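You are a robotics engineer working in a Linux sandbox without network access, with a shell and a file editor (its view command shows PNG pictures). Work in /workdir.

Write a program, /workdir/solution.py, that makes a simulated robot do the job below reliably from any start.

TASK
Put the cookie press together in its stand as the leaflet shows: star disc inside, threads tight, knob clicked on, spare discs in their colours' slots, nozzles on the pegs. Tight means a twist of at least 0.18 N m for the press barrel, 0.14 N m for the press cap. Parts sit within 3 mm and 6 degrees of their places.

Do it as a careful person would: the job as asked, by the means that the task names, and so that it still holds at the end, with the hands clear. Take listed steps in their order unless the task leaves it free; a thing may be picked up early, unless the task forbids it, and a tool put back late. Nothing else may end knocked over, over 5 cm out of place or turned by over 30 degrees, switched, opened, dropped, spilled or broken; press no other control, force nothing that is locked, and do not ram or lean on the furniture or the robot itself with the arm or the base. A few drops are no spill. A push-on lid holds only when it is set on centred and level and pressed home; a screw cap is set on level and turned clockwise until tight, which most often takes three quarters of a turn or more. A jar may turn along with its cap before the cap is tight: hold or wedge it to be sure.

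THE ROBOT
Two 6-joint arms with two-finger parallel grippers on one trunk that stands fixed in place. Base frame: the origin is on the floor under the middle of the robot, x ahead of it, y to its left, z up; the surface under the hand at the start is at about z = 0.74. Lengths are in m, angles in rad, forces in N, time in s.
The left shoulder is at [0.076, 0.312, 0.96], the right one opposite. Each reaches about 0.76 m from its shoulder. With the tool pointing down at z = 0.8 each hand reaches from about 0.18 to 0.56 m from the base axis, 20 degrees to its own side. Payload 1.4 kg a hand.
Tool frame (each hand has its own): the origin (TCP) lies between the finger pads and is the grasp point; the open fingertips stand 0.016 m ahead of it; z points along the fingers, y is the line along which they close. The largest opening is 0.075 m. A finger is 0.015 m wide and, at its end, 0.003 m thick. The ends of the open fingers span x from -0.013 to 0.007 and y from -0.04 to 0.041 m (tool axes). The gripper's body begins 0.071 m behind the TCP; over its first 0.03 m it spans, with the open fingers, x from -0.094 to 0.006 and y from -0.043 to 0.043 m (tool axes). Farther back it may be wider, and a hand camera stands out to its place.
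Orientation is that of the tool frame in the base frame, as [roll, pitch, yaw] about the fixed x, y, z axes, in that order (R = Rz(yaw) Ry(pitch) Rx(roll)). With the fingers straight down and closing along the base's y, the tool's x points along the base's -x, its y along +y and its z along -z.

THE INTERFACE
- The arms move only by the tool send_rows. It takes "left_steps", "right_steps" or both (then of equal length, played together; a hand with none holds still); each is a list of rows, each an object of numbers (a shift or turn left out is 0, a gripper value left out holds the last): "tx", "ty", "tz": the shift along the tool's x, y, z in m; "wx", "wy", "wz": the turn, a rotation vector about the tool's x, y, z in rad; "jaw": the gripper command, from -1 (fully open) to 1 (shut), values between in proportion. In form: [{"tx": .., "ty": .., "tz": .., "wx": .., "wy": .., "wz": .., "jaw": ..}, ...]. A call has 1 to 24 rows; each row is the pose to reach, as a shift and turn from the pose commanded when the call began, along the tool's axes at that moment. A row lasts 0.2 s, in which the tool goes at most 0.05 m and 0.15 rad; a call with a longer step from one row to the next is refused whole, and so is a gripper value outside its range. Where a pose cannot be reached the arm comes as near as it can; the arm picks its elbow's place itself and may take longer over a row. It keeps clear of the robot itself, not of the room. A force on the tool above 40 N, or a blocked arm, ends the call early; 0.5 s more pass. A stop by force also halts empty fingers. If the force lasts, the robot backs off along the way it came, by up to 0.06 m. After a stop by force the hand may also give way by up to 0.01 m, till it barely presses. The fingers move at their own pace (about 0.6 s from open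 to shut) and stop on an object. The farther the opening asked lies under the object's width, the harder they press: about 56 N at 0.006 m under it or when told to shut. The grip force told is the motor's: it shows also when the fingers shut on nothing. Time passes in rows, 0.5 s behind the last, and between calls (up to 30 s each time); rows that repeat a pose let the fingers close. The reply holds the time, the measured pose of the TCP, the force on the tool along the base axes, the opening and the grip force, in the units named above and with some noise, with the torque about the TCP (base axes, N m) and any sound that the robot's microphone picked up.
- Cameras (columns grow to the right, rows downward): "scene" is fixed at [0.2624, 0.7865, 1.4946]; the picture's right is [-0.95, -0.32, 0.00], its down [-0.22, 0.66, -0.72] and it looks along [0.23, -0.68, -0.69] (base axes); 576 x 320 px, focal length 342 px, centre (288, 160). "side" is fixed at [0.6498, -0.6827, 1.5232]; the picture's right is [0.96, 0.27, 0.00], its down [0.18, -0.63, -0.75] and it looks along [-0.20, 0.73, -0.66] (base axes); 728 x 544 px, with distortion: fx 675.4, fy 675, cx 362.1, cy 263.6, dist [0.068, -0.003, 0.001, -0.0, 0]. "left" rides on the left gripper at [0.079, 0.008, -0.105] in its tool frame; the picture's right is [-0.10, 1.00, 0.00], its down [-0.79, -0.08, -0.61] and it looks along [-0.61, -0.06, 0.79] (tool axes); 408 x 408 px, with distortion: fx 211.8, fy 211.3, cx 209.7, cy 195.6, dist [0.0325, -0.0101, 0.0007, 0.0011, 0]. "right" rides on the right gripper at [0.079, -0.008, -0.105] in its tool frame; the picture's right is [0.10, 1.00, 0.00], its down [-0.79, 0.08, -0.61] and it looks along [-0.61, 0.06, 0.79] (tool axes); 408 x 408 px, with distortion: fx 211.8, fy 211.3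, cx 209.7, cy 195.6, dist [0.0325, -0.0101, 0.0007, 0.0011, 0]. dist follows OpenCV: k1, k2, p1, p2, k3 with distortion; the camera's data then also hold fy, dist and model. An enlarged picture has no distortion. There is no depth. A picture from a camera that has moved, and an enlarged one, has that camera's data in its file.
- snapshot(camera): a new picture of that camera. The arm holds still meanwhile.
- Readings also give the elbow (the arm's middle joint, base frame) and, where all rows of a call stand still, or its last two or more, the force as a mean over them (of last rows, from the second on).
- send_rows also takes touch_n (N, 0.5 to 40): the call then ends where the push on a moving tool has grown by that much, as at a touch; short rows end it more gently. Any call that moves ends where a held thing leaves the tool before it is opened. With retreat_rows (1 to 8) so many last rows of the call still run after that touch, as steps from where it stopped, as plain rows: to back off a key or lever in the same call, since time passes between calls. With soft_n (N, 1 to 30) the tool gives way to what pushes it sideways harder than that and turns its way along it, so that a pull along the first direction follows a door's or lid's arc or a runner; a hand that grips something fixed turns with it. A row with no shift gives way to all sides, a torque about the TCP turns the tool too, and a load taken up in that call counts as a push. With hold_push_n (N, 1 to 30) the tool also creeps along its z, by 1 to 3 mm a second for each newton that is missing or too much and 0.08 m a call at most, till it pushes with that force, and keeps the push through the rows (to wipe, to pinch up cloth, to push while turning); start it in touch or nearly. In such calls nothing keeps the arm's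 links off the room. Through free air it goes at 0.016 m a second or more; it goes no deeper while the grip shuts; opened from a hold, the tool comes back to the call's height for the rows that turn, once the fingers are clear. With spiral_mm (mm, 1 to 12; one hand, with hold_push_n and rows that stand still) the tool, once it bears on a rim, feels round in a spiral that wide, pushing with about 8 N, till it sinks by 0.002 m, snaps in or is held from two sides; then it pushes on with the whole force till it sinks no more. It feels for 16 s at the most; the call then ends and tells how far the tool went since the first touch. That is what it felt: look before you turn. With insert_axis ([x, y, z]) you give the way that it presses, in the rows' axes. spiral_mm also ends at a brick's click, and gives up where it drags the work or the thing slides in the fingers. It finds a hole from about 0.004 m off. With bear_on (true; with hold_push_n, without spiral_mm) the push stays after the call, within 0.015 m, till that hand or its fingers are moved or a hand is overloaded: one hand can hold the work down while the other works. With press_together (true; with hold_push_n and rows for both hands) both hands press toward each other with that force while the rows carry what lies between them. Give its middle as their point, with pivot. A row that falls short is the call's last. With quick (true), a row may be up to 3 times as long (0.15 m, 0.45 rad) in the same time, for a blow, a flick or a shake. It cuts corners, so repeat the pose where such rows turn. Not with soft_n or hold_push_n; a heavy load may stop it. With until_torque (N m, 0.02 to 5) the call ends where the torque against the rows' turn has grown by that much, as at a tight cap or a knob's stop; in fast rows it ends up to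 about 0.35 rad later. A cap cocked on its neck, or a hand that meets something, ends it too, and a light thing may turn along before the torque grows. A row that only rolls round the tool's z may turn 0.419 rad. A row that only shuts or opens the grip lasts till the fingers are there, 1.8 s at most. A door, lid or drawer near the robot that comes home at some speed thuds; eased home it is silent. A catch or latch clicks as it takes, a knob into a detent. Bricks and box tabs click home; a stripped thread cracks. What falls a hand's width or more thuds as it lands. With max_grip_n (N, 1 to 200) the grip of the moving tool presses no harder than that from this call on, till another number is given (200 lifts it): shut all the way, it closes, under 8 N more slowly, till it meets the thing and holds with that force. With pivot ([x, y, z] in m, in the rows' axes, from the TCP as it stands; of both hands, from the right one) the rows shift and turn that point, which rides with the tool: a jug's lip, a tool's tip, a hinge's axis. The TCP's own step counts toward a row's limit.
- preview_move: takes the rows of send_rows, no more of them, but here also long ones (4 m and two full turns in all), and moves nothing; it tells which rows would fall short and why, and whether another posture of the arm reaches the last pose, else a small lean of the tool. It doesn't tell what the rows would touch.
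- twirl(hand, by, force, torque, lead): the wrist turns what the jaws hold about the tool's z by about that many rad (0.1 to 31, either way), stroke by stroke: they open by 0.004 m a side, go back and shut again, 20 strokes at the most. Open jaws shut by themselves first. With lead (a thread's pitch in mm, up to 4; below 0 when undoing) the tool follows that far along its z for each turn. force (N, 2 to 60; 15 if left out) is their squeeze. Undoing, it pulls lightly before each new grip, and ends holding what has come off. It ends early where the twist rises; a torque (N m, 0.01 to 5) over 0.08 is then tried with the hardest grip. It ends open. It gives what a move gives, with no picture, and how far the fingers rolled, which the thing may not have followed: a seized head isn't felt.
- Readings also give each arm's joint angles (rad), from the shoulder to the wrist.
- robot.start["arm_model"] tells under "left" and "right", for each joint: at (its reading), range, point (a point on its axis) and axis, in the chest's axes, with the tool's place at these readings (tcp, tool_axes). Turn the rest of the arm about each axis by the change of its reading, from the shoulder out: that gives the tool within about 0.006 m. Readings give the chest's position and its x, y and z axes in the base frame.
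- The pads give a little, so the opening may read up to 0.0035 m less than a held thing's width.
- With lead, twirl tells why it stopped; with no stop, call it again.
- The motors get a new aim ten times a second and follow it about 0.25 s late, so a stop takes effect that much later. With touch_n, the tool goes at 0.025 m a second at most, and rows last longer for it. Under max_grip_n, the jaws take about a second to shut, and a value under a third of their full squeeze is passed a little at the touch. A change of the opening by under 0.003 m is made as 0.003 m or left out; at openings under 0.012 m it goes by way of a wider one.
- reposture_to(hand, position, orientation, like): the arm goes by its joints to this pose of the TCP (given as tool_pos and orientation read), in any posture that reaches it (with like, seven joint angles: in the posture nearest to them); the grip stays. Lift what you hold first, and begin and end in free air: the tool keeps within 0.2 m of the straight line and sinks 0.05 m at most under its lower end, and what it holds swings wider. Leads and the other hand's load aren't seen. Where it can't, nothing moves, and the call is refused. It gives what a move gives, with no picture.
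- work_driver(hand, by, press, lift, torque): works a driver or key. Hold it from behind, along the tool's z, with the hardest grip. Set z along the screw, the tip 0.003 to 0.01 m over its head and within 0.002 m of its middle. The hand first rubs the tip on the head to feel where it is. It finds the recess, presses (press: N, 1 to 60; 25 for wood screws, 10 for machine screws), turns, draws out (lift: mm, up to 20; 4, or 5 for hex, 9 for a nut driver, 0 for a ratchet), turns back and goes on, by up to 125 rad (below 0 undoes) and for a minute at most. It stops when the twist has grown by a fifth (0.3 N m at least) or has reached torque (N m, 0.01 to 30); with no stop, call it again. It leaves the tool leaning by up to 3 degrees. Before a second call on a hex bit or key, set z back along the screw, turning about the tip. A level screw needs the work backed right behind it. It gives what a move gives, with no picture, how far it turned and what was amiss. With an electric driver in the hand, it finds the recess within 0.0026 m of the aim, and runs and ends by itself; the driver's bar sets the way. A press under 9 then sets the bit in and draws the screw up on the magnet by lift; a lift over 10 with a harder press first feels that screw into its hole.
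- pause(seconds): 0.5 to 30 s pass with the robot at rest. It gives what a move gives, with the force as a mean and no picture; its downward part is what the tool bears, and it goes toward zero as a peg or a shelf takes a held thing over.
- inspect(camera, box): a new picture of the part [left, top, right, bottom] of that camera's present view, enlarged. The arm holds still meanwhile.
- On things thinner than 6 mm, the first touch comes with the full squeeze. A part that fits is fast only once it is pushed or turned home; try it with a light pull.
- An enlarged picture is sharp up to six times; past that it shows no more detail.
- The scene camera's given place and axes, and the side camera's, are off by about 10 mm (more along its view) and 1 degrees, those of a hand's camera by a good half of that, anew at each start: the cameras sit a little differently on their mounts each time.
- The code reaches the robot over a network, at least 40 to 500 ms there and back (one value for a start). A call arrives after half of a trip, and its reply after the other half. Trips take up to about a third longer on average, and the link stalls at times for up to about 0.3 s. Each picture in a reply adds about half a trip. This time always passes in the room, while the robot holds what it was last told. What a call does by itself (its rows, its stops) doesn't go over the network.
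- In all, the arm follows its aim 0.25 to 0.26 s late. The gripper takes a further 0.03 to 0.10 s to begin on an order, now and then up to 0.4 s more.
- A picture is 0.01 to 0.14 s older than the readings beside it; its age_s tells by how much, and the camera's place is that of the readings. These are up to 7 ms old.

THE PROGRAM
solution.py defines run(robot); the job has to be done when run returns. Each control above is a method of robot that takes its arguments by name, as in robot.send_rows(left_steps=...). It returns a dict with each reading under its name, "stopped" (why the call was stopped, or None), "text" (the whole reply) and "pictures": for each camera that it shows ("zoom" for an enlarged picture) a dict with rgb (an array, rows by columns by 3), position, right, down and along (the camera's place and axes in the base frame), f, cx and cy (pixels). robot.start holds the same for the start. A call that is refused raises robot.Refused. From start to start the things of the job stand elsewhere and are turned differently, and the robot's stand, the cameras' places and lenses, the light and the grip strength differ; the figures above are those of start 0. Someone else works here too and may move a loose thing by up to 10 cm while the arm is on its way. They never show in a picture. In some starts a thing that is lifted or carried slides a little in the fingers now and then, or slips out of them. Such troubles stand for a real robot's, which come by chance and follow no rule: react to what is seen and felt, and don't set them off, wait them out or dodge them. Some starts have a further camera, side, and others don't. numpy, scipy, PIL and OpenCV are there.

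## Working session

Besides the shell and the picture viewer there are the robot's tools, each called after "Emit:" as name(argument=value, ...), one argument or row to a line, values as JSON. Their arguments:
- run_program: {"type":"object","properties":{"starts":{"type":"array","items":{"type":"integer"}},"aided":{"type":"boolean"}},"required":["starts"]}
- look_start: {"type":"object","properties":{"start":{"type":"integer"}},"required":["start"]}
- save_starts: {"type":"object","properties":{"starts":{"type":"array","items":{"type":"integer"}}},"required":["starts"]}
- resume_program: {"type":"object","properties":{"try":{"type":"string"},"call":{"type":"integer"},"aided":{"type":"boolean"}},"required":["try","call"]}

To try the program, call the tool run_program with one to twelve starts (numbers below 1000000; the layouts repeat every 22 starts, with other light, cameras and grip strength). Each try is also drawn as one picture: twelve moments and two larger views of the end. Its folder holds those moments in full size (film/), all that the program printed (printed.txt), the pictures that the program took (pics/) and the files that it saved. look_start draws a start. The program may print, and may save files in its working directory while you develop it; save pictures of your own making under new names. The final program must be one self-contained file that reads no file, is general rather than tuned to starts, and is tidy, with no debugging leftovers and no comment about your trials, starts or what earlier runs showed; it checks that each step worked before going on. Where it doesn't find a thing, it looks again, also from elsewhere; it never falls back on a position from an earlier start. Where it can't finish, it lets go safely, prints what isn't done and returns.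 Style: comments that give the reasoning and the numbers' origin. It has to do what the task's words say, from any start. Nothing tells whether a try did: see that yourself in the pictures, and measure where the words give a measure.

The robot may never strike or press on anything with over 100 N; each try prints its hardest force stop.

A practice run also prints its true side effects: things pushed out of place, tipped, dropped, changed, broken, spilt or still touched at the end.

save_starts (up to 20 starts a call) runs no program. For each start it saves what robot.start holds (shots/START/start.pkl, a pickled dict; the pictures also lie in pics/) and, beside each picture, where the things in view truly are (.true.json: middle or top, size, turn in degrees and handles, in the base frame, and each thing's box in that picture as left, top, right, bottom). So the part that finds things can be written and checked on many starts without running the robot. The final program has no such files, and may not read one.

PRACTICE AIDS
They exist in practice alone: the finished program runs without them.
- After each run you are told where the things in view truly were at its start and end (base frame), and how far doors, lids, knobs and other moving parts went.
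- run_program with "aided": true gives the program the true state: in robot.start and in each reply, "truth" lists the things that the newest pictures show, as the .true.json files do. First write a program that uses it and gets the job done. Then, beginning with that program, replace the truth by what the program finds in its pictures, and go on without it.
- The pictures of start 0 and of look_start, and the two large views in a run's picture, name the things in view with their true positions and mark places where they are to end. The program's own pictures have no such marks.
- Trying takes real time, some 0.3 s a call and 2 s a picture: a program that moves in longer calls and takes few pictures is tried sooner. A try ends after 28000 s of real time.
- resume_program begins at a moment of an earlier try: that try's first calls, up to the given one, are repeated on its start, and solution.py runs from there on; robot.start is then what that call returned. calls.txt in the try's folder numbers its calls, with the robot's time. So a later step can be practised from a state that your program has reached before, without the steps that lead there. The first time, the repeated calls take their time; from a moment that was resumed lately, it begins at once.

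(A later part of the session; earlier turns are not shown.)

Emit:
run_program(
  starts=[140,141,142,143,144,145,146,147],
  aided=true,
)

```text
start 140: the program ran to its end; ended at 1471 s after 1295 calls; force stops 0; side effects: none; picture: runs/047_start140/film.png
truly, at the start (base frame, m): cookie press stand middle [0.547, 0.058, 0.756], turned 135.0 degrees; six-sided press ring middle [0.549, 0.25, 0.76], turned 95.0 degrees; star disc middle [0.501, -0.288, 0.761], turned 113.0 degrees; heart disc middle [0.551, -0.282, 0.773], turned 93.0 degrees; flower disc middle [0.631, -0.278, 0.773], turned 93.0 degrees; bar disc middle [0.591, -0.28, 0.773], turned 93.0 degrees; press plunger middle [0.496, -0.181, 0.806], turned 87.0 degrees; icing nozzle middle [0.448, 0.408, 0.771], turned 103.0 degrees; icing nozzle middle [0.544, 0.336, 0.771], turned 55.0 degrees; icing nozzle middle [0.504, 0.395, 0.771], turned 103.0 degrees; press barrel middle [0.561, 0.429, 0.774], turned -79.0 degrees; press cap middle [0.63, 0.323, 0.758], turned 172.0 degrees; press knob middle [0.564, -0.197, 0.763], turned -118.0 degrees; plain drying board middle [0.533, 0.35, 0.745], turned -77.0 degrees; striped tea towel middle [0.57, -0.43, 0.763], its own corners [[0.57, -0.462, 0.741], [0.68, -0.37, 0.749], [0.567, -0.375, 0.779], [0.414, -0.519, 0.741]], 21% lying open
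truly, at the end (base frame, m): cookie press stand middle [0.547, 0.058, 0.756], turned 135.0 degrees; six-sided press ring middle [0.547, 0.058, 0.768], turned 72.0 degrees; star disc middle [0.546, 0.058, 0.762], turned 110.0 degrees; heart disc middle [0.461, 0.097, 0.782], turned 135.0 degrees; flower disc middle [0.485, 0.12, 0.782], turned 136.0 degrees; bar disc middle [0.507, 0.145, 0.782], turned 136.0 degrees; press plunger middle [0.547, 0.058, 0.819], turned 123.0 degrees; icing nozzle middle [0.605, 0.032, 0.779], turned 123.0 degrees; icing nozzle middle [0.638, 0.0, 0.779], turned 35.0 degrees; icing nozzle middle [0.588, -0.021, 0.779], turned 44.0 degrees; press barrel middle [0.547, 0.058, 0.805], turned 44.0 degrees; press cap middle [0.547, 0.058, 0.844], turned 166.0 degrees; press knob middle [0.547, 0.059, 0.877], turned -109.0 degrees; plain drying board middle [0.533, 0.35, 0.745], turned -77.0 degrees; striped tea towel middle [0.57, -0.43, 0.763], its own corners [[0.57, -0.462, 0.741], [0.68, -0.37, 0.749], [0.567, -0.375, 0.779], [0.414, -0.519, 0.741]], 21% lying open
As last measured: red disc 0.5 mm 1 deg, blue disc 0.8 mm 1 deg, green disc 1.5 mm 1 deg, first nozzle 1.0 mm 0 deg, second nozzle 0.4 mm 1 deg, third nozzle 0.6 mm 0 deg, ring 0.8 mm 1 deg, star disc 0.7 mm 0 deg, barrel 0.4 mm 0 deg, barrel's twist 0.54 N m, plunger 0.8 mm 1 deg, cap 0.3 mm 0 deg, cap's twist 0.88 N m, knob 1.0 mm 1 deg
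The cookie press is put together.

start 141: the program ran to its end; ended at 1614 s after 1497 calls; force stops 0; side effects: none; picture: runs/047_start141/film.png
truly, at the start (base frame, m): cookie press stand middle [0.461, 0.074, 0.756], turned 29.0 degrees; six-sided press ring middle [0.457, 0.293, 0.76], turned 105.0 degrees; star disc middle [0.446, -0.293, 0.761], turned 114.0 degrees; heart disc middle [0.496, -0.287, 0.773], turned 94.0 degrees; flower disc middle [0.576, -0.282, 0.773], turned 94.0 degrees; bar disc middle [0.536, -0.284, 0.773], turned 94.0 degrees; press plunger middle [0.464, -0.047, 0.753], turned -178.0 degrees; icing nozzle middle [0.438, 0.425, 0.771], turned 93.0 degrees; icing nozzle middle [0.419, 0.374, 0.771], turned 121.0 degrees; icing nozzle middle [0.497, 0.45, 0.771], turned -71.0 degrees; press barrel middle [0.54, 0.386, 0.774], turned -121.0 degrees; press cap middle [0.578, 0.264, 0.758], turned -83.0 degrees; press knob middle [0.57, -0.176, 0.763], turned 4.0 degrees; slotted drying board middle [0.512, -0.231, 0.752], turned -86.0 degrees; plain drying board middle [0.512, 0.355, 0.745], turned -87.0 degrees; striped tea towel middle [0.57, -0.43, 0.763], its own corners [[0.57, -0.462, 0.741], [0.68, -0.37, 0.749], [0.567, -0.375, 0.779], [0.414, -0.519, 0.741]], 21% lying open
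truly, at the end (base frame, m): cookie press stand middle [0.461, 0.074, 0.756], turned 29.0 degrees; six-sided press ring middle [0.461, 0.074, 0.768], turned 86.0 degrees; star disc middle [0.461, 0.075, 0.762], turned 176.0 degrees; heart disc middle [0.521, 0.145, 0.782], turned 29.0 degrees; flower disc middle [0.539, 0.117, 0.782], turned 29.0 degrees; bar disc middle [0.553, 0.086, 0.782], turned 28.0 degrees; press plunger middle [0.461, 0.074, 0.819], turned -132.0 degrees; icing nozzle middle [0.42, 0.025, 0.779], turned 7.0 degrees; icing nozzle middle [0.373, 0.056, 0.779], turned 84.0 degrees; icing nozzle middle [0.38, 0.003, 0.779], turned -146.0 degrees; press barrel middle [0.461, 0.074, 0.805], turned 30.0 degrees; press cap middle [0.461, 0.074, 0.844], turned -112.0 degrees; press knob middle [0.462, 0.075, 0.877], turned 28.0 degrees; plain drying board middle [0.512, 0.355, 0.745], turned -87.0 degrees; striped tea towel middle [0.57, -0.43, 0.763], its own corners [[0.57, -0.462, 0.741], [0.68, -0.37, 0.749], [0.567, -0.375, 0.779], [0.414, -0.519, 0.741]], 21% lying open; slotted drying board middle [0.511, -0.231, 0.752], turned -87.0 degrees
Setback: the green disc does not sit right
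Setback: the star disc does not sit right
As last measured: red disc 0.1 mm 0 deg, blue disc 1.4 mm 1 deg, green disc 1.2 mm 1 deg, first nozzle 1.0 mm 0 deg, second nozzle 1.3 mm 1 deg, third nozzle 1.3 mm 1 deg, ring 0.9 mm 1 deg, star disc 0.9 mm 0 deg, barrel 0.1 mm 0 deg, barrel's twist 0.60 N m, plunger 0.5 mm 0 deg, cap 0.4 mm 0 deg, cap's twist 0.26 N m, knob 1.1 mm 0 deg
The cookie press is put together.

start 142: the program ran to its end; ended at 1331 s after 1318 calls; force stops 0; side effects: none; picture: runs/047_start142/film.png
truly, at the start (base frame, m): cookie press stand middle [0.485, -0.029, 0.756], turned -6.0 degrees; six-sided press ring middle [0.431, 0.17, 0.76], turned 50.0 degrees; star disc middle [0.485, -0.329, 0.761], turned 104.0 degrees; heart disc middle [0.535, -0.331, 0.773], turned 84.0 degrees; flower disc middle [0.615, -0.339, 0.773], turned 84.0 degrees; bar disc middle [0.575, -0.335, 0.773], turned 84.0 degrees; press plunger middle [0.637, -0.261, 0.806], turned 172.0 degrees; icing nozzle middle [0.534, 0.253, 0.771], turned -3.0 degrees; icing nozzle middle [0.429, 0.272, 0.771], turned -153.0 degrees; icing nozzle middle [0.601, 0.27, 0.771], turned -76.0 degrees; press barrel middle [0.602, 0.338, 0.773], turned -116.0 degrees; press cap middle [0.573, 0.197, 0.758], turned 92.0 degrees; press knob middle [0.479, -0.247, 0.763], turned 126.0 degrees; plain drying board middle [0.521, 0.247, 0.745], turned -88.0 degrees; striped tea towel middle [0.57, -0.53, 0.763], its own corners [[0.57, -0.562, 0.741], [0.68, -0.47, 0.749], [0.567, -0.475, 0.779], [0.414, -0.619, 0.741]], 21% lying open
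truly, at the end (base frame, m): cookie press stand middle [0.485, -0.029, 0.756], turned -6.0 degrees; six-sided press ring middle [0.485, -0.029, 0.768], turned -10.0 degrees; star disc middle [0.486, -0.029, 0.762], turned 119.0 degrees; heart disc middle [0.576, -0.006, 0.782], turned 174.0 degrees; flower disc middle [0.573, -0.039, 0.782], turned 173.0 degrees; bar disc middle [0.569, -0.072, 0.782], turned 173.0 degrees; press plunger middle [0.485, -0.03, 0.819], turned -165.0 degrees; icing nozzle middle [0.403, 0.007, 0.779], turned -45.0 degrees; icing nozzle middle [0.423, -0.047, 0.779], turned 144.0 degrees; icing nozzle middle [0.378, -0.042, 0.779], turned -88.0 degrees; press barrel middle [0.485, -0.029, 0.805], turned 111.0 degrees; press cap middle [0.485, -0.029, 0.844], turned 128.0 degrees; press knob middle [0.485, -0.03, 0.877], turned 104.0 degrees; plain drying board middle [0.521, 0.247, 0.745], turned -88.0 degrees; striped tea towel middle [0.57, -0.53, 0.763], its own corners [[0.57, -0.562, 0.741], [0.68, -0.47, 0.749], [0.567, -0.475, 0.779], [0.414, -0.619, 0.741]], 21% lying open; slotted drying board middle [0.561, -0.279, 0.752], turned -96.0 degrees
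Setback: the cap is not where it should be
As last measured: red disc 0.8 mm 0 deg, blue disc 0.3 mm 0 deg, green disc 0.6 mm 0 deg, first nozzle 0.5 mm 0 deg, second nozzle 1.0 mm 1 deg, third nozzle 1.2 mm 0 deg, ring 0.6 mm 0 deg, star disc 1.1 mm 1 deg, barrel 0.3 mm 0 deg, barrel's twist 0.69 N m, plunger 0.5 mm 0 deg, cap 0.3 mm 0 deg, cap's twist 0.57 N m, knob 0.8 mm 0 deg
The cookie press is put together.

start 143: the program ran to its end; ended at 2335 s after 1755 calls; force stops 0; side effects: none; picture: runs/047_start143/film.png
truly, at the start (base frame, m): cookie press stand middle [0.497, 0.075, 0.756], turned 142.0 degrees; six-sided press ring middle [0.484, 0.289, 0.76], turned 93.0 degrees; star disc middle [0.489, -0.271, 0.761], turned 105.0 degrees; heart disc middle [0.539, -0.272, 0.773], turned 85.0 degrees; flower disc middle [0.618, -0.279, 0.773], turned 85.0 degrees; bar disc middle [0.578, -0.276, 0.773], turned 85.0 degrees; press plunger middle [0.609, -0.134, 0.806], turned 174.0 degrees; icing nozzle middle [0.628, 0.367, 0.771], turned 110.0 degrees; icing nozzle middle [0.453, 0.368, 0.771], turned 126.0 degrees; icing nozzle middle [0.523, 0.355, 0.771], turned -77.0 degrees; press barrel middle [0.573, 0.413, 0.774], turned -89.0 degrees; press cap middle [0.586, 0.304, 0.758], turned 0.0 degrees; press knob middle [0.493, -0.109, 0.763], turned 169.0 degrees; striped tea towel middle [0.57, -0.43, 0.763], its own corners [[0.57, -0.462, 0.741], [0.68, -0.37, 0.749], [0.567, -0.375, 0.779], [0.414, -0.519, 0.741]], 21% lying open; plain drying board middle [0.55, 0.336, 0.745], turned -99.0 degrees; slotted drying board middle [0.563, -0.219, 0.752], turned -95.0 degrees
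truly, at the end (base frame, m): cookie press stand middle [0.497, 0.075, 0.756], turned 142.0 degrees; six-sided press ring middle [0.497, 0.075, 0.768], turned 79.0 degrees; star disc middle [0.496, 0.075, 0.762], turned 79.0 degrees; heart disc middle [0.407, 0.103, 0.782], turned 142.0 degrees; flower disc middle [0.427, 0.129, 0.782], turned 142.0 degrees; bar disc middle [0.447, 0.155, 0.782], turned 142.0 degrees; press plunger middle [0.497, 0.075, 0.819], turned -163.0 degrees; icing nozzle middle [0.594, 0.029, 0.779], turned 116.0 degrees; icing nozzle middle [0.559, 0.058, 0.779], turned 121.0 degrees; icing nozzle middle [0.547, 0.003, 0.779], turned -132.0 degrees; press barrel middle [0.497, 0.075, 0.805], turned 157.0 degrees; press cap middle [0.497, 0.075, 0.844], turned -6.0 degrees; press knob middle [0.497, 0.075, 0.877], turned -145.0 degrees; striped tea towel middle [0.57, -0.43, 0.763], its own corners [[0.57, -0.462, 0.741], [0.68, -0.37, 0.749], [0.567, -0.375, 0.779], [0.414, -0.519, 0.741]], 21% lying open; plain drying board middle [0.55, 0.336, 0.745], turned -99.0 degrees
Setback: the left arm was stopped: stopped in row 6 (left hand): the held thing left the tool; the commanded pose is now the measured one
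Setback: the star disc is not over its seat
Setback: the star disc is not over its seat
Setback: the star disc is not over its seat
Setback: the star disc is not over its seat
Setback: the right arm was stopped: stopped in row 21 (right hand): the held thing left the tool; the commanded pose is now the measured one
As last measured: red disc 0.4 mm 0 deg, blue disc 0.3 mm 0 deg, green disc 1.0 mm 0 deg, first nozzle 0.8 mm 0 deg, second nozzle 1.0 mm 0 deg, third nozzle 1.4 mm 0 deg, ring 1.0 mm 1 deg, star disc 0.7 mm 1 deg, barrel 0.5 mm 1 deg, barrel's twist 0.41 N m, plunger 0.3 mm 0 deg, cap 0.9 mm 1 deg, cap's twist 0.61 N m, knob 0.4 mm 1 deg
The cookie press is put together.

start 144: the program ran to its end; ended at 1700 s after 1578 calls; force stops 1, the hardest at 40 N; side effects: none; picture: runs/047_start144/film.png
truly, at the start (base frame, m): cookie press stand middle [0.48, 0.038, 0.756], turned 5.0 degrees; six-sided press ring middle [0.445, 0.28, 0.76], turned -80.0 degrees; star disc middle [0.461, -0.311, 0.761], turned 111.0 degrees; heart disc middle [0.511, -0.307, 0.773], turned 91.0 degrees; flower disc middle [0.591, -0.306, 0.773], turned 91.0 degrees; bar disc middle [0.551, -0.307, 0.773], turned 91.0 degrees; press plunger middle [0.533, -0.174, 0.806], turned -30.0 degrees; icing nozzle middle [0.37, 0.374, 0.75], turned -48.0 degrees; icing nozzle middle [0.506, 0.4, 0.771], turned 174.0 degrees; icing nozzle middle [0.569, 0.323, 0.771], turned 147.0 degrees; press barrel middle [0.631, 0.331, 0.774], turned 169.0 degrees; press cap middle [0.569, 0.215, 0.758], turned -32.0 degrees; press knob middle [0.634, -0.263, 0.763], turned 4.0 degrees; plain drying board middle [0.533, 0.31, 0.745], turned -92.0 degrees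; striped tea towel middle [0.57, -0.48, 0.763], its own corners [[0.57, -0.512, 0.741], [0.68, -0.42, 0.749], [0.567, -0.425, 0.779], [0.414, -0.569, 0.741]], 21% lying open; slotted drying board middle [0.53, -0.252, 0.752], turned -89.0 degrees
truly, at the end (base frame, m): cookie press stand middle [0.48, 0.038, 0.756], turned 5.0 degrees; six-sided press ring middle [0.48, 0.038, 0.768], turned -119.0 degrees; star disc middle [0.481, 0.039, 0.762], turned -36.0 degrees; heart disc middle [0.566, 0.079, 0.782], turned -175.0 degrees; flower disc middle [0.568, 0.046, 0.782], turned 4.0 degrees; bar disc middle [0.571, 0.013, 0.782], turned -175.0 degrees; press plunger middle [0.48, 0.039, 0.819], turned 29.0 degrees; icing nozzle middle [0.379, 0.006, 0.779], turned -68.0 degrees; icing nozzle middle [0.423, 0.008, 0.779], turned 84.0 degrees; icing nozzle middle [0.393, 0.058, 0.779], turned 85.0 degrees; press barrel middle [0.48, 0.038, 0.805], turned 75.0 degrees; press cap middle [0.48, 0.038, 0.844], turned -13.0 degrees; press knob middle [0.481, 0.039, 0.877], turned 22.0 degrees; striped tea towel middle [0.57, -0.48, 0.763], its own corners [[0.57, -0.512, 0.741], [0.68, -0.42, 0.749], [0.567, -0.425, 0.779], [0.414, -0.569, 0.741]], 21% lying open; slotted drying board middle [0.53, -0.252, 0.752], turned -90.0 degrees; plain drying board middle [0.533, 0.31, 0.745], turned -92.0 degrees
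Setback: the right arm is stretched out
Setback: the right arm was stopped: stopped in row 13 (right hand): the arm was blocked; the commanded pose is now the measured one
Setback: the right arm is stretched out
Setback: the right arm is stretched out
Setback: the right arm was stopped: stopped in row 1 (right hand): the force on the tool passed its limit at 40 N (the readings are from after the stop); the commanded pose is now the measured one
Setback: the fingers met something at the blue disc
As last measured: red disc 1.1 mm 1 deg, blue disc 0.4 mm 1 deg, green disc 0.7 mm 0 deg, first nozzle 1.0 mm 1 deg, second nozzle 1.5 mm 0 deg, third nozzle 0.8 mm 1 deg, ring 0.9 mm 0 deg, star disc 1.3 mm 1 deg, barrel 0.2 mm 0 deg, barrel's twist 0.70 N m, plunger 0.4 mm 0 deg, cap 0.2 mm 0 deg, cap's twist 0.49 N m, knob 1.0 mm 1 deg
The cookie press is put together.

start 145: the program ran to its end; ended at 1480 s after 1417 calls; force stops 0; side effects: none; picture: runs/047_start145/film.png
truly, at the start (base frame, m): cookie press stand middle [0.56, 0.117, 0.756], turned -120.0 degrees; six-sided press ring middle [0.529, 0.397, 0.76], turned -33.0 degrees; star disc middle [0.463, -0.225, 0.761], turned 113.0 degrees; heart disc middle [0.513, -0.219, 0.773], turned 93.0 degrees; flower disc middle [0.593, -0.216, 0.773], turned 93.0 degrees; bar disc middle [0.553, -0.217, 0.773], turned 93.0 degrees; press plunger middle [0.328, -0.102, 0.753], turned 133.0 degrees; icing nozzle middle [0.573, 0.302, 0.771], turned 115.0 degrees; icing nozzle middle [0.599, 0.547, 0.75], turned 43.0 degrees; icing nozzle middle [0.436, 0.484, 0.771], turned 77.0 degrees; press barrel middle [0.514, 0.51, 0.772], turned 95.0 degrees; press cap middle [0.638, 0.403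, 0.757], turned 130.0 degrees; press knob middle [0.619, -0.121, 0.763], turned 6.0 degrees; striped tea towel middle [0.57, -0.38, 0.763], its own corners [[0.57, -0.412, 0.741], [0.68, -0.32, 0.749], [0.567, -0.325, 0.779], [0.414, -0.469, 0.741]], 21% lying open; plain drying board middle [0.528, 0.395, 0.745], turned -90.0 degrees; slotted drying board middle [0.531, -0.163, 0.752], turned -87.0 degrees
truly, at the end (base frame, m): cookie press stand middle [0.56, 0.117, 0.756], turned -120.0 degrees; six-sided press ring middle [0.56, 0.117, 0.768], turned -63.0 degrees; star disc middle [0.561, 0.118, 0.762], turned -176.0 degrees; heart disc middle [0.543, 0.024, 0.782], turned -120.0 degrees; flower disc middle [0.516, 0.042, 0.782], turned 60.0 degrees; bar disc middle [0.487, 0.059, 0.782], turned -120.0 degrees; press plunger middle [0.56, 0.118, 0.819], turned 54.0 degrees; icing nozzle middle [0.59, 0.22, 0.779], turned 105.0 degrees; icing nozzle middle [0.625, 0.178, 0.779], turned -57.0 degrees; icing nozzle middle [0.568, 0.181, 0.779], turned 62.0 degrees; press barrel middle [0.56, 0.117, 0.805], turned -162.0 degrees; press cap middle [0.56, 0.117, 0.844], turned -93.0 degrees; press knob middle [0.56, 0.118, 0.877], turned 50.0 degrees; plain drying board middle [0.528, 0.395, 0.745], turned -90.0 degrees; striped tea towel middle [0.57, -0.38, 0.763], its own corners [[0.57, -0.412, 0.741], [0.68, -0.32, 0.749], [0.567, -0.325, 0.779], [0.414, -0.469, 0.741]], 21% lying open
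Setback: the left arm was stopped: stopped in row 7 (left hand): the held thing left the tool; the commanded pose is now the measured one
As last measured: red disc 1.4 mm 1 deg, blue disc 1.2 mm 0 deg, green disc 0.8 mm 1 deg, first nozzle 1.2 mm 0 deg, second nozzle 1.2 mm 1 deg, third nozzle 0.9 mm 1 deg, ring 0.3 mm 0 deg, star disc 0.3 mm 0 deg, barrel 0.5 mm 0 deg, barrel's twist 0.40 N m, plunger 1.1 mm 1 deg, cap 0.3 mm 0 deg, cap's twist 0.63 N m, knob 0.4 mm 1 deg
The cookie press is put together.

start 146: the program ran to its end; ended at 1763 s after 1410 calls; force stops 0; side effects: none; picture: runs/047_start146/film.png
truly, at the start (base frame, m): cookie press stand middle [0.474, 0.184, 0.756], turned -160.0 degrees; six-sided press ring middle [0.449, 0.381, 0.76], turned 95.0 degrees; star disc middle [0.433, -0.16, 0.761], turned 104.0 degrees; heart disc middle [0.483, -0.163, 0.773], turned 84.0 degrees; flower disc middle [0.563, -0.172, 0.773], turned 84.0 degrees; bar disc middle [0.523, -0.167, 0.773], turned 84.0 degrees; press plunger middle [0.539, -0.047, 0.806], turned -120.0 degrees; icing nozzle middle [0.454, 0.514, 0.771], turned 83.0 degrees; icing nozzle middle [0.424, 0.454, 0.771], turned -120.0 degrees; icing nozzle middle [0.684, 0.444, 0.75], turned -75.0 degrees; press barrel middle [0.562, 0.43, 0.774], turned -125.0 degrees; press cap middle [0.553, 0.342, 0.758], turned 140.0 degrees; press knob middle [0.44, -0.047, 0.763], turned 9.0 degrees; striped tea towel middle [0.57, -0.33, 0.763], its own corners [[0.57, -0.362, 0.741], [0.68, -0.27, 0.749], [0.567, -0.275, 0.779], [0.414, -0.419, 0.741]], 21% lying open; plain drying board middle [0.514, 0.431, 0.745], turned -97.0 degrees; slotted drying board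 middle [0.509, -0.111, 0.752], turned -96.0 degrees
truly, at the end (base frame, m): cookie press stand middle [0.474, 0.185, 0.756], turned -160.0 degrees; six-sided press ring middle [0.474, 0.185, 0.768], turned 17.0 degrees; star disc middle [0.474, 0.184, 0.762], turned 104.0 degrees; heart disc middle [0.403, 0.122, 0.781], turned 20.0 degrees; flower disc middle [0.391, 0.155, 0.782], turned -160.0 degrees; bar disc middle [0.38, 0.186, 0.782], turned 20.0 degrees; press plunger middle [0.474, 0.184, 0.819], turned -111.0 degrees; icing nozzle middle [0.563, 0.244, 0.779], turned 21.0 degrees; icing nozzle middle [0.521, 0.228, 0.779], turned -156.0 degrees; icing nozzle middle [0.563, 0.19, 0.779], turned -107.0 degrees; press barrel middle [0.474, 0.185, 0.805], turned 43.0 degrees; press cap middle [0.474, 0.185, 0.844], turned 89.0 degrees; press knob middle [0.474, 0.184, 0.877], turned 34.0 degrees; plain drying board middle [0.514, 0.431, 0.745], turned -97.0 degrees; striped tea towel middle [0.57, -0.33, 0.763], its own corners [[0.57, -0.362, 0.741], [0.68, -0.27, 0.749], [0.567, -0.275, 0.779], [0.414, -0.419, 0.741]], 21% lying open
Setback: the ring is not where it should be
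As last measured: red disc 0.8 mm 0 deg, blue disc 0.6 mm 0 deg, green disc 0.7 mm 0 deg, first nozzle 1.2 mm 1 deg, second nozzle 1.0 mm 0 deg, third nozzle 0.7 mm 1 deg, ring 0.8 mm 0 deg, star disc 1.4 mm 1 deg, barrel 0.4 mm 0 deg, barrel's twist 0.54 N m, plunger 0.5 mm 1 deg, cap 0.8 mm 1 deg, cap's twist 0.59 N m, knob 0.4 mm 1 deg
The cookie press is put together.

start 147: the program ran to its end; ended at 1288 s after 1262 calls; force stops 0; side effects: none; picture: runs/047_start147/film.png
truly, at the start (base frame, m): cookie press stand middle [0.45, 0.068, 0.756], turned 166.0 degrees; six-sided press ring middle [0.469, 0.327, 0.76], turned 158.0 degrees; star disc middle [0.46, -0.234, 0.761], turned 120.0 degrees; heart disc middle [0.509, -0.222, 0.773], turned 100.0 degrees; flower disc middle [0.588, -0.209, 0.773], turned 100.0 degrees; bar disc middle [0.549, -0.216, 0.773], turned 100.0 degrees; press plunger middle [0.596, -0.089, 0.806], turned 71.0 degrees; icing nozzle middle [0.423, 0.489, 0.771], turned 169.0 degrees; icing nozzle middle [0.503, 0.481, 0.771], turned 151.0 degrees; icing nozzle middle [0.551, 0.467, 0.771], turned 55.0 degrees; press barrel middle [0.611, 0.496, 0.773], turned -143.0 degrees; press cap middle [0.627, 0.375, 0.758], turned -104.0 degrees; press knob middle [0.421, -0.121, 0.763], turned 112.0 degrees; plain drying board middle [0.529, 0.419, 0.745], turned -87.0 degrees; striped tea towel middle [0.57, -0.38, 0.763], its own corners [[0.57, -0.412, 0.741], [0.68, -0.32, 0.749], [0.567, -0.325, 0.779], [0.414, -0.469, 0.741]], 21% lying open
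truly, at the end (base frame, m): cookie press stand middle [0.45, 0.068, 0.756], turned 166.0 degrees; six-sided press ring middle [0.45, 0.068, 0.768], turned 163.0 degrees; star disc middle [0.451, 0.068, 0.762], turned 123.0 degrees; heart disc middle [0.357, 0.057, 0.782], turned -14.0 degrees; flower disc middle [0.366, 0.089, 0.782], turned 168.0 degrees; bar disc middle [0.373, 0.121, 0.782], turned 167.0 degrees; press plunger middle [0.45, 0.068, 0.819], turned 92.0 degrees; icing nozzle middle [0.514, 0.078, 0.779], turned 100.0 degrees; icing nozzle middle [0.557, 0.066, 0.779], turned 112.0 degrees; icing nozzle middle [0.527, 0.022, 0.779], turned 5.0 degrees; press barrel middle [0.45, 0.068, 0.805], turned 65.0 degrees; press cap middle [0.45, 0.068, 0.844], turned -113.0 degrees; press knob middle [0.45, 0.068, 0.877], turned 172.0 degrees; plain drying board middle [0.529, 0.419, 0.745], turned -87.0 degrees; striped tea towel middle [0.57, -0.38, 0.763], its own corners [[0.57, -0.412, 0.741], [0.68, -0.32, 0.749], [0.567, -0.325, 0.779], [0.414, -0.469, 0.741]], 21% lying open
As last measured: red disc 0.5 mm 0 deg, blue disc 1.0 mm 1 deg, green disc 0.5 mm 1 deg, first nozzle 0.9 mm 0 deg, second nozzle 1.0 mm 1 deg, third nozzle 0.6 mm 0 deg, ring 0.8 mm 1 deg, star disc 1.1 mm 1 deg, barrel 0.2 mm 0 deg, barrel's twist 0.69 N m, plunger 0.5 mm 1 deg, cap 0.6 mm 0 deg, cap's twist 0.37 N m, knob 0.2 mm 1 deg
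The cookie press is put together.
```

```bash
cd /workdir; W=600 python3 dev/ev.py 47 | grep -v "^==.*start14[07]"; grep "askew.*star" runs/047_start143/log.txt | cut -c1-125 | sed 's/star disc//' | awk 'NR<=18'
```

```text
== 047_start141 1497 calls real 3336 in calls 2542 cpu 396 MB 563
   green disc: p2.0 R2/180 !does not sit right[367] @406 c0.81(553,90,780;1.2) p2.0 L2/180
   star disc: p2.0 R47/-15 !does not sit right[741] @780 c0.98(462,74,761;10.0)
== 047_start142 1318 calls real 2796 in calls 2305 cpu 190 MB 554
   cap: p2.0 L58/22 !is not where it[917] @955 c0.69(480,182,758;10.0) p2.0 L58/22
== 047_start143 1755 calls real 4111 in calls 3551 cpu 235 MB 625
   ring: p2.0 L58/15 !SLIP[524] @563 c0.81(478,289,759;10.0) p2.0 L58/15
   star disc: p2.0 R47/22 !is not over its[674] @715 c0.93(483,-270,761;10.0) p1.0  !is not over its[751] @792 c0.93(483,-270,761;10.0) p1.0  !is not over its[823] @863 c0.93(483,-270,761;10.0) p1.0  !is not over its[898] !SLIP[930] @968 c0.95(302,-404,742;10.0) p2.0 R47/28
== 047_start144 1578 calls real 3777 in calls 2350 cpu 999 MB 594
   blue disc: p2.0 R2/180 !right arm is stretched[182] !survey right arm was[183] @221 c0.72(578,-319,773;0.2) p2.0 R2/180 !right arm is stretched[235] @273 c0.72(579,-319,773;0.2) p2.0 R2/180 !right arm is stretched[276] @314 c0.73(579,-319,774;0.1) p2.0 R2/180 !right arm was stopped:[320] @359 c0.74(579,-319,773;0.0) p2.0 R2/180 !fingers met something at[375] @423 c0.73(577,-319,772;-0.4) p2.0 R2/180
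== 047_start145 1417 calls real 3247 in calls 2413 cpu 432 MB 558
   cap: p2.0 L58/52 !SLIP[983] @1022 c0.66(687,308,748;-10.0) p3.0 L58/-142 R58/52
== 047_start146 1410 calls real 3402 in calls 2685 cpu 329 MB 548
   third nozzle: p0.0  blocker barrel L48/-45
   ring: p2.0 L58/15 !is not where it[592] @630 c0.77(490,434,759;10.0) p2.0 L58/15
[642 909s] askew [ -3.7 -0.6 -19.3 -0.8 0.1 -0. ] [-0.6 -0.3 -0. ]  [0.5, 0.075, 0.806] y131 t1
[648 916s] askew [-6.2 -3.9 -9.2 -0.8 0. -0. ] [-0.6 -0.3 -0. ]  [0.502, 0.078, 0.796] y131 t1
[655 923s] askew [-6.9 -5.7 -8. -1.1 0.5 -0. ] [-0.6 -0.3 -0. ]  [0.503, 0.08, 0.795] y131 t2
[661 928s] askew [-3. -3.2 -0.3 -0.4 -0.1 -0. ] [-0.6 -0.3 -0. ]  [0.499, 0.078, 0.787] y131 t1
[665 931s] askew [-8.4 -7.7 -6. -1.2 0.8 -0. ] [-0.6 -0.3 -0. ]  [0.505, 0.082, 0.793] y131 t2
[668 931s] askew [-8.4 -7.8 -6. -1.1 0.7 -0. ] [-0.6 -0.3 -0. ]  [0.505, 0.082, 0.793] y131 t2
[671 931s] askew [-8.6 -7.8 -6. -1.1 -0.1 -0. ] [-0.6 -0.3 -0. ]  [0.505, 0.082, 0.793] y131 t2
[674 931s] askew [-8.6 -7.8 -5.9 -1.1 0.2 -0. ] [-0.6 -0.3 -0. ]  [0.505, 0.082, 0.793] y131 t2
[725 1007s] askew [ -5.2 -2. -22.7 -0.7 0.7 0. ] [-0.4 -0.4 -0. ]  [0.502, 0.077, 0.809] y131 t2
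[733 1016s] askew [-3.1 -3.2 -6. -0.7 0.6 0. ] [-0.4 -0.4 -0. ]  [0.5, 0.078, 0.792] y131 t1
[736 1016s] askew [-3. -3.2 -5.9 -0.8 0.6 0. ] [-0.4 -0.4 -0. ]  [0.5, 0.078, 0.792] y131 t1
[739 1016s] askew [-3. -3.2 -5.8 -0.8 0.6 0. ] [-0.4 -0.4 -0. ]  [0.5, 0.078, 0.792] y131 t1
[742 1016s] askew [-3. -3.2 -5.7 -0.8 0.6 -0. ] [-0.4 -0.4 -0. ]  [0.5, 0.078, 0.792] y131 t1
[745 1016s] askew [-3.2 -3.2 -5.7 -0.6 0.1 -0. ] [-0.4 -0.4 -0. ]  [0.5, 0.078, 0.792] y131 t1
[748 1016s] askew [-3.2 -3.2 -5.6 -0.6 0.1 -0. ] [-0.4 -0.4 -0. ]  [0.5, 0.078, 0.792] y131 t1
[751 1016s] askew [-3.2 -3.1 -5.6 -0.6 0.2 -0. ] [-0.4 -0.4 -0. ]  [0.5, 0.078, 0.792] y131 t1
[802 1097s] askew [ -6.5 -2.8 -22.3 -1. 0.7 0. ] [-0.4 -0.4 -0. ]  [0.503, 0.077, 0.809] y131 t2
[805 1097s] askew [ -6.3 -2.9 -22.2 -0.9 0.8 0. ] [-0.4 -0.4 -0. ]  [0.503, 0.077, 0.809] y131 t2
```

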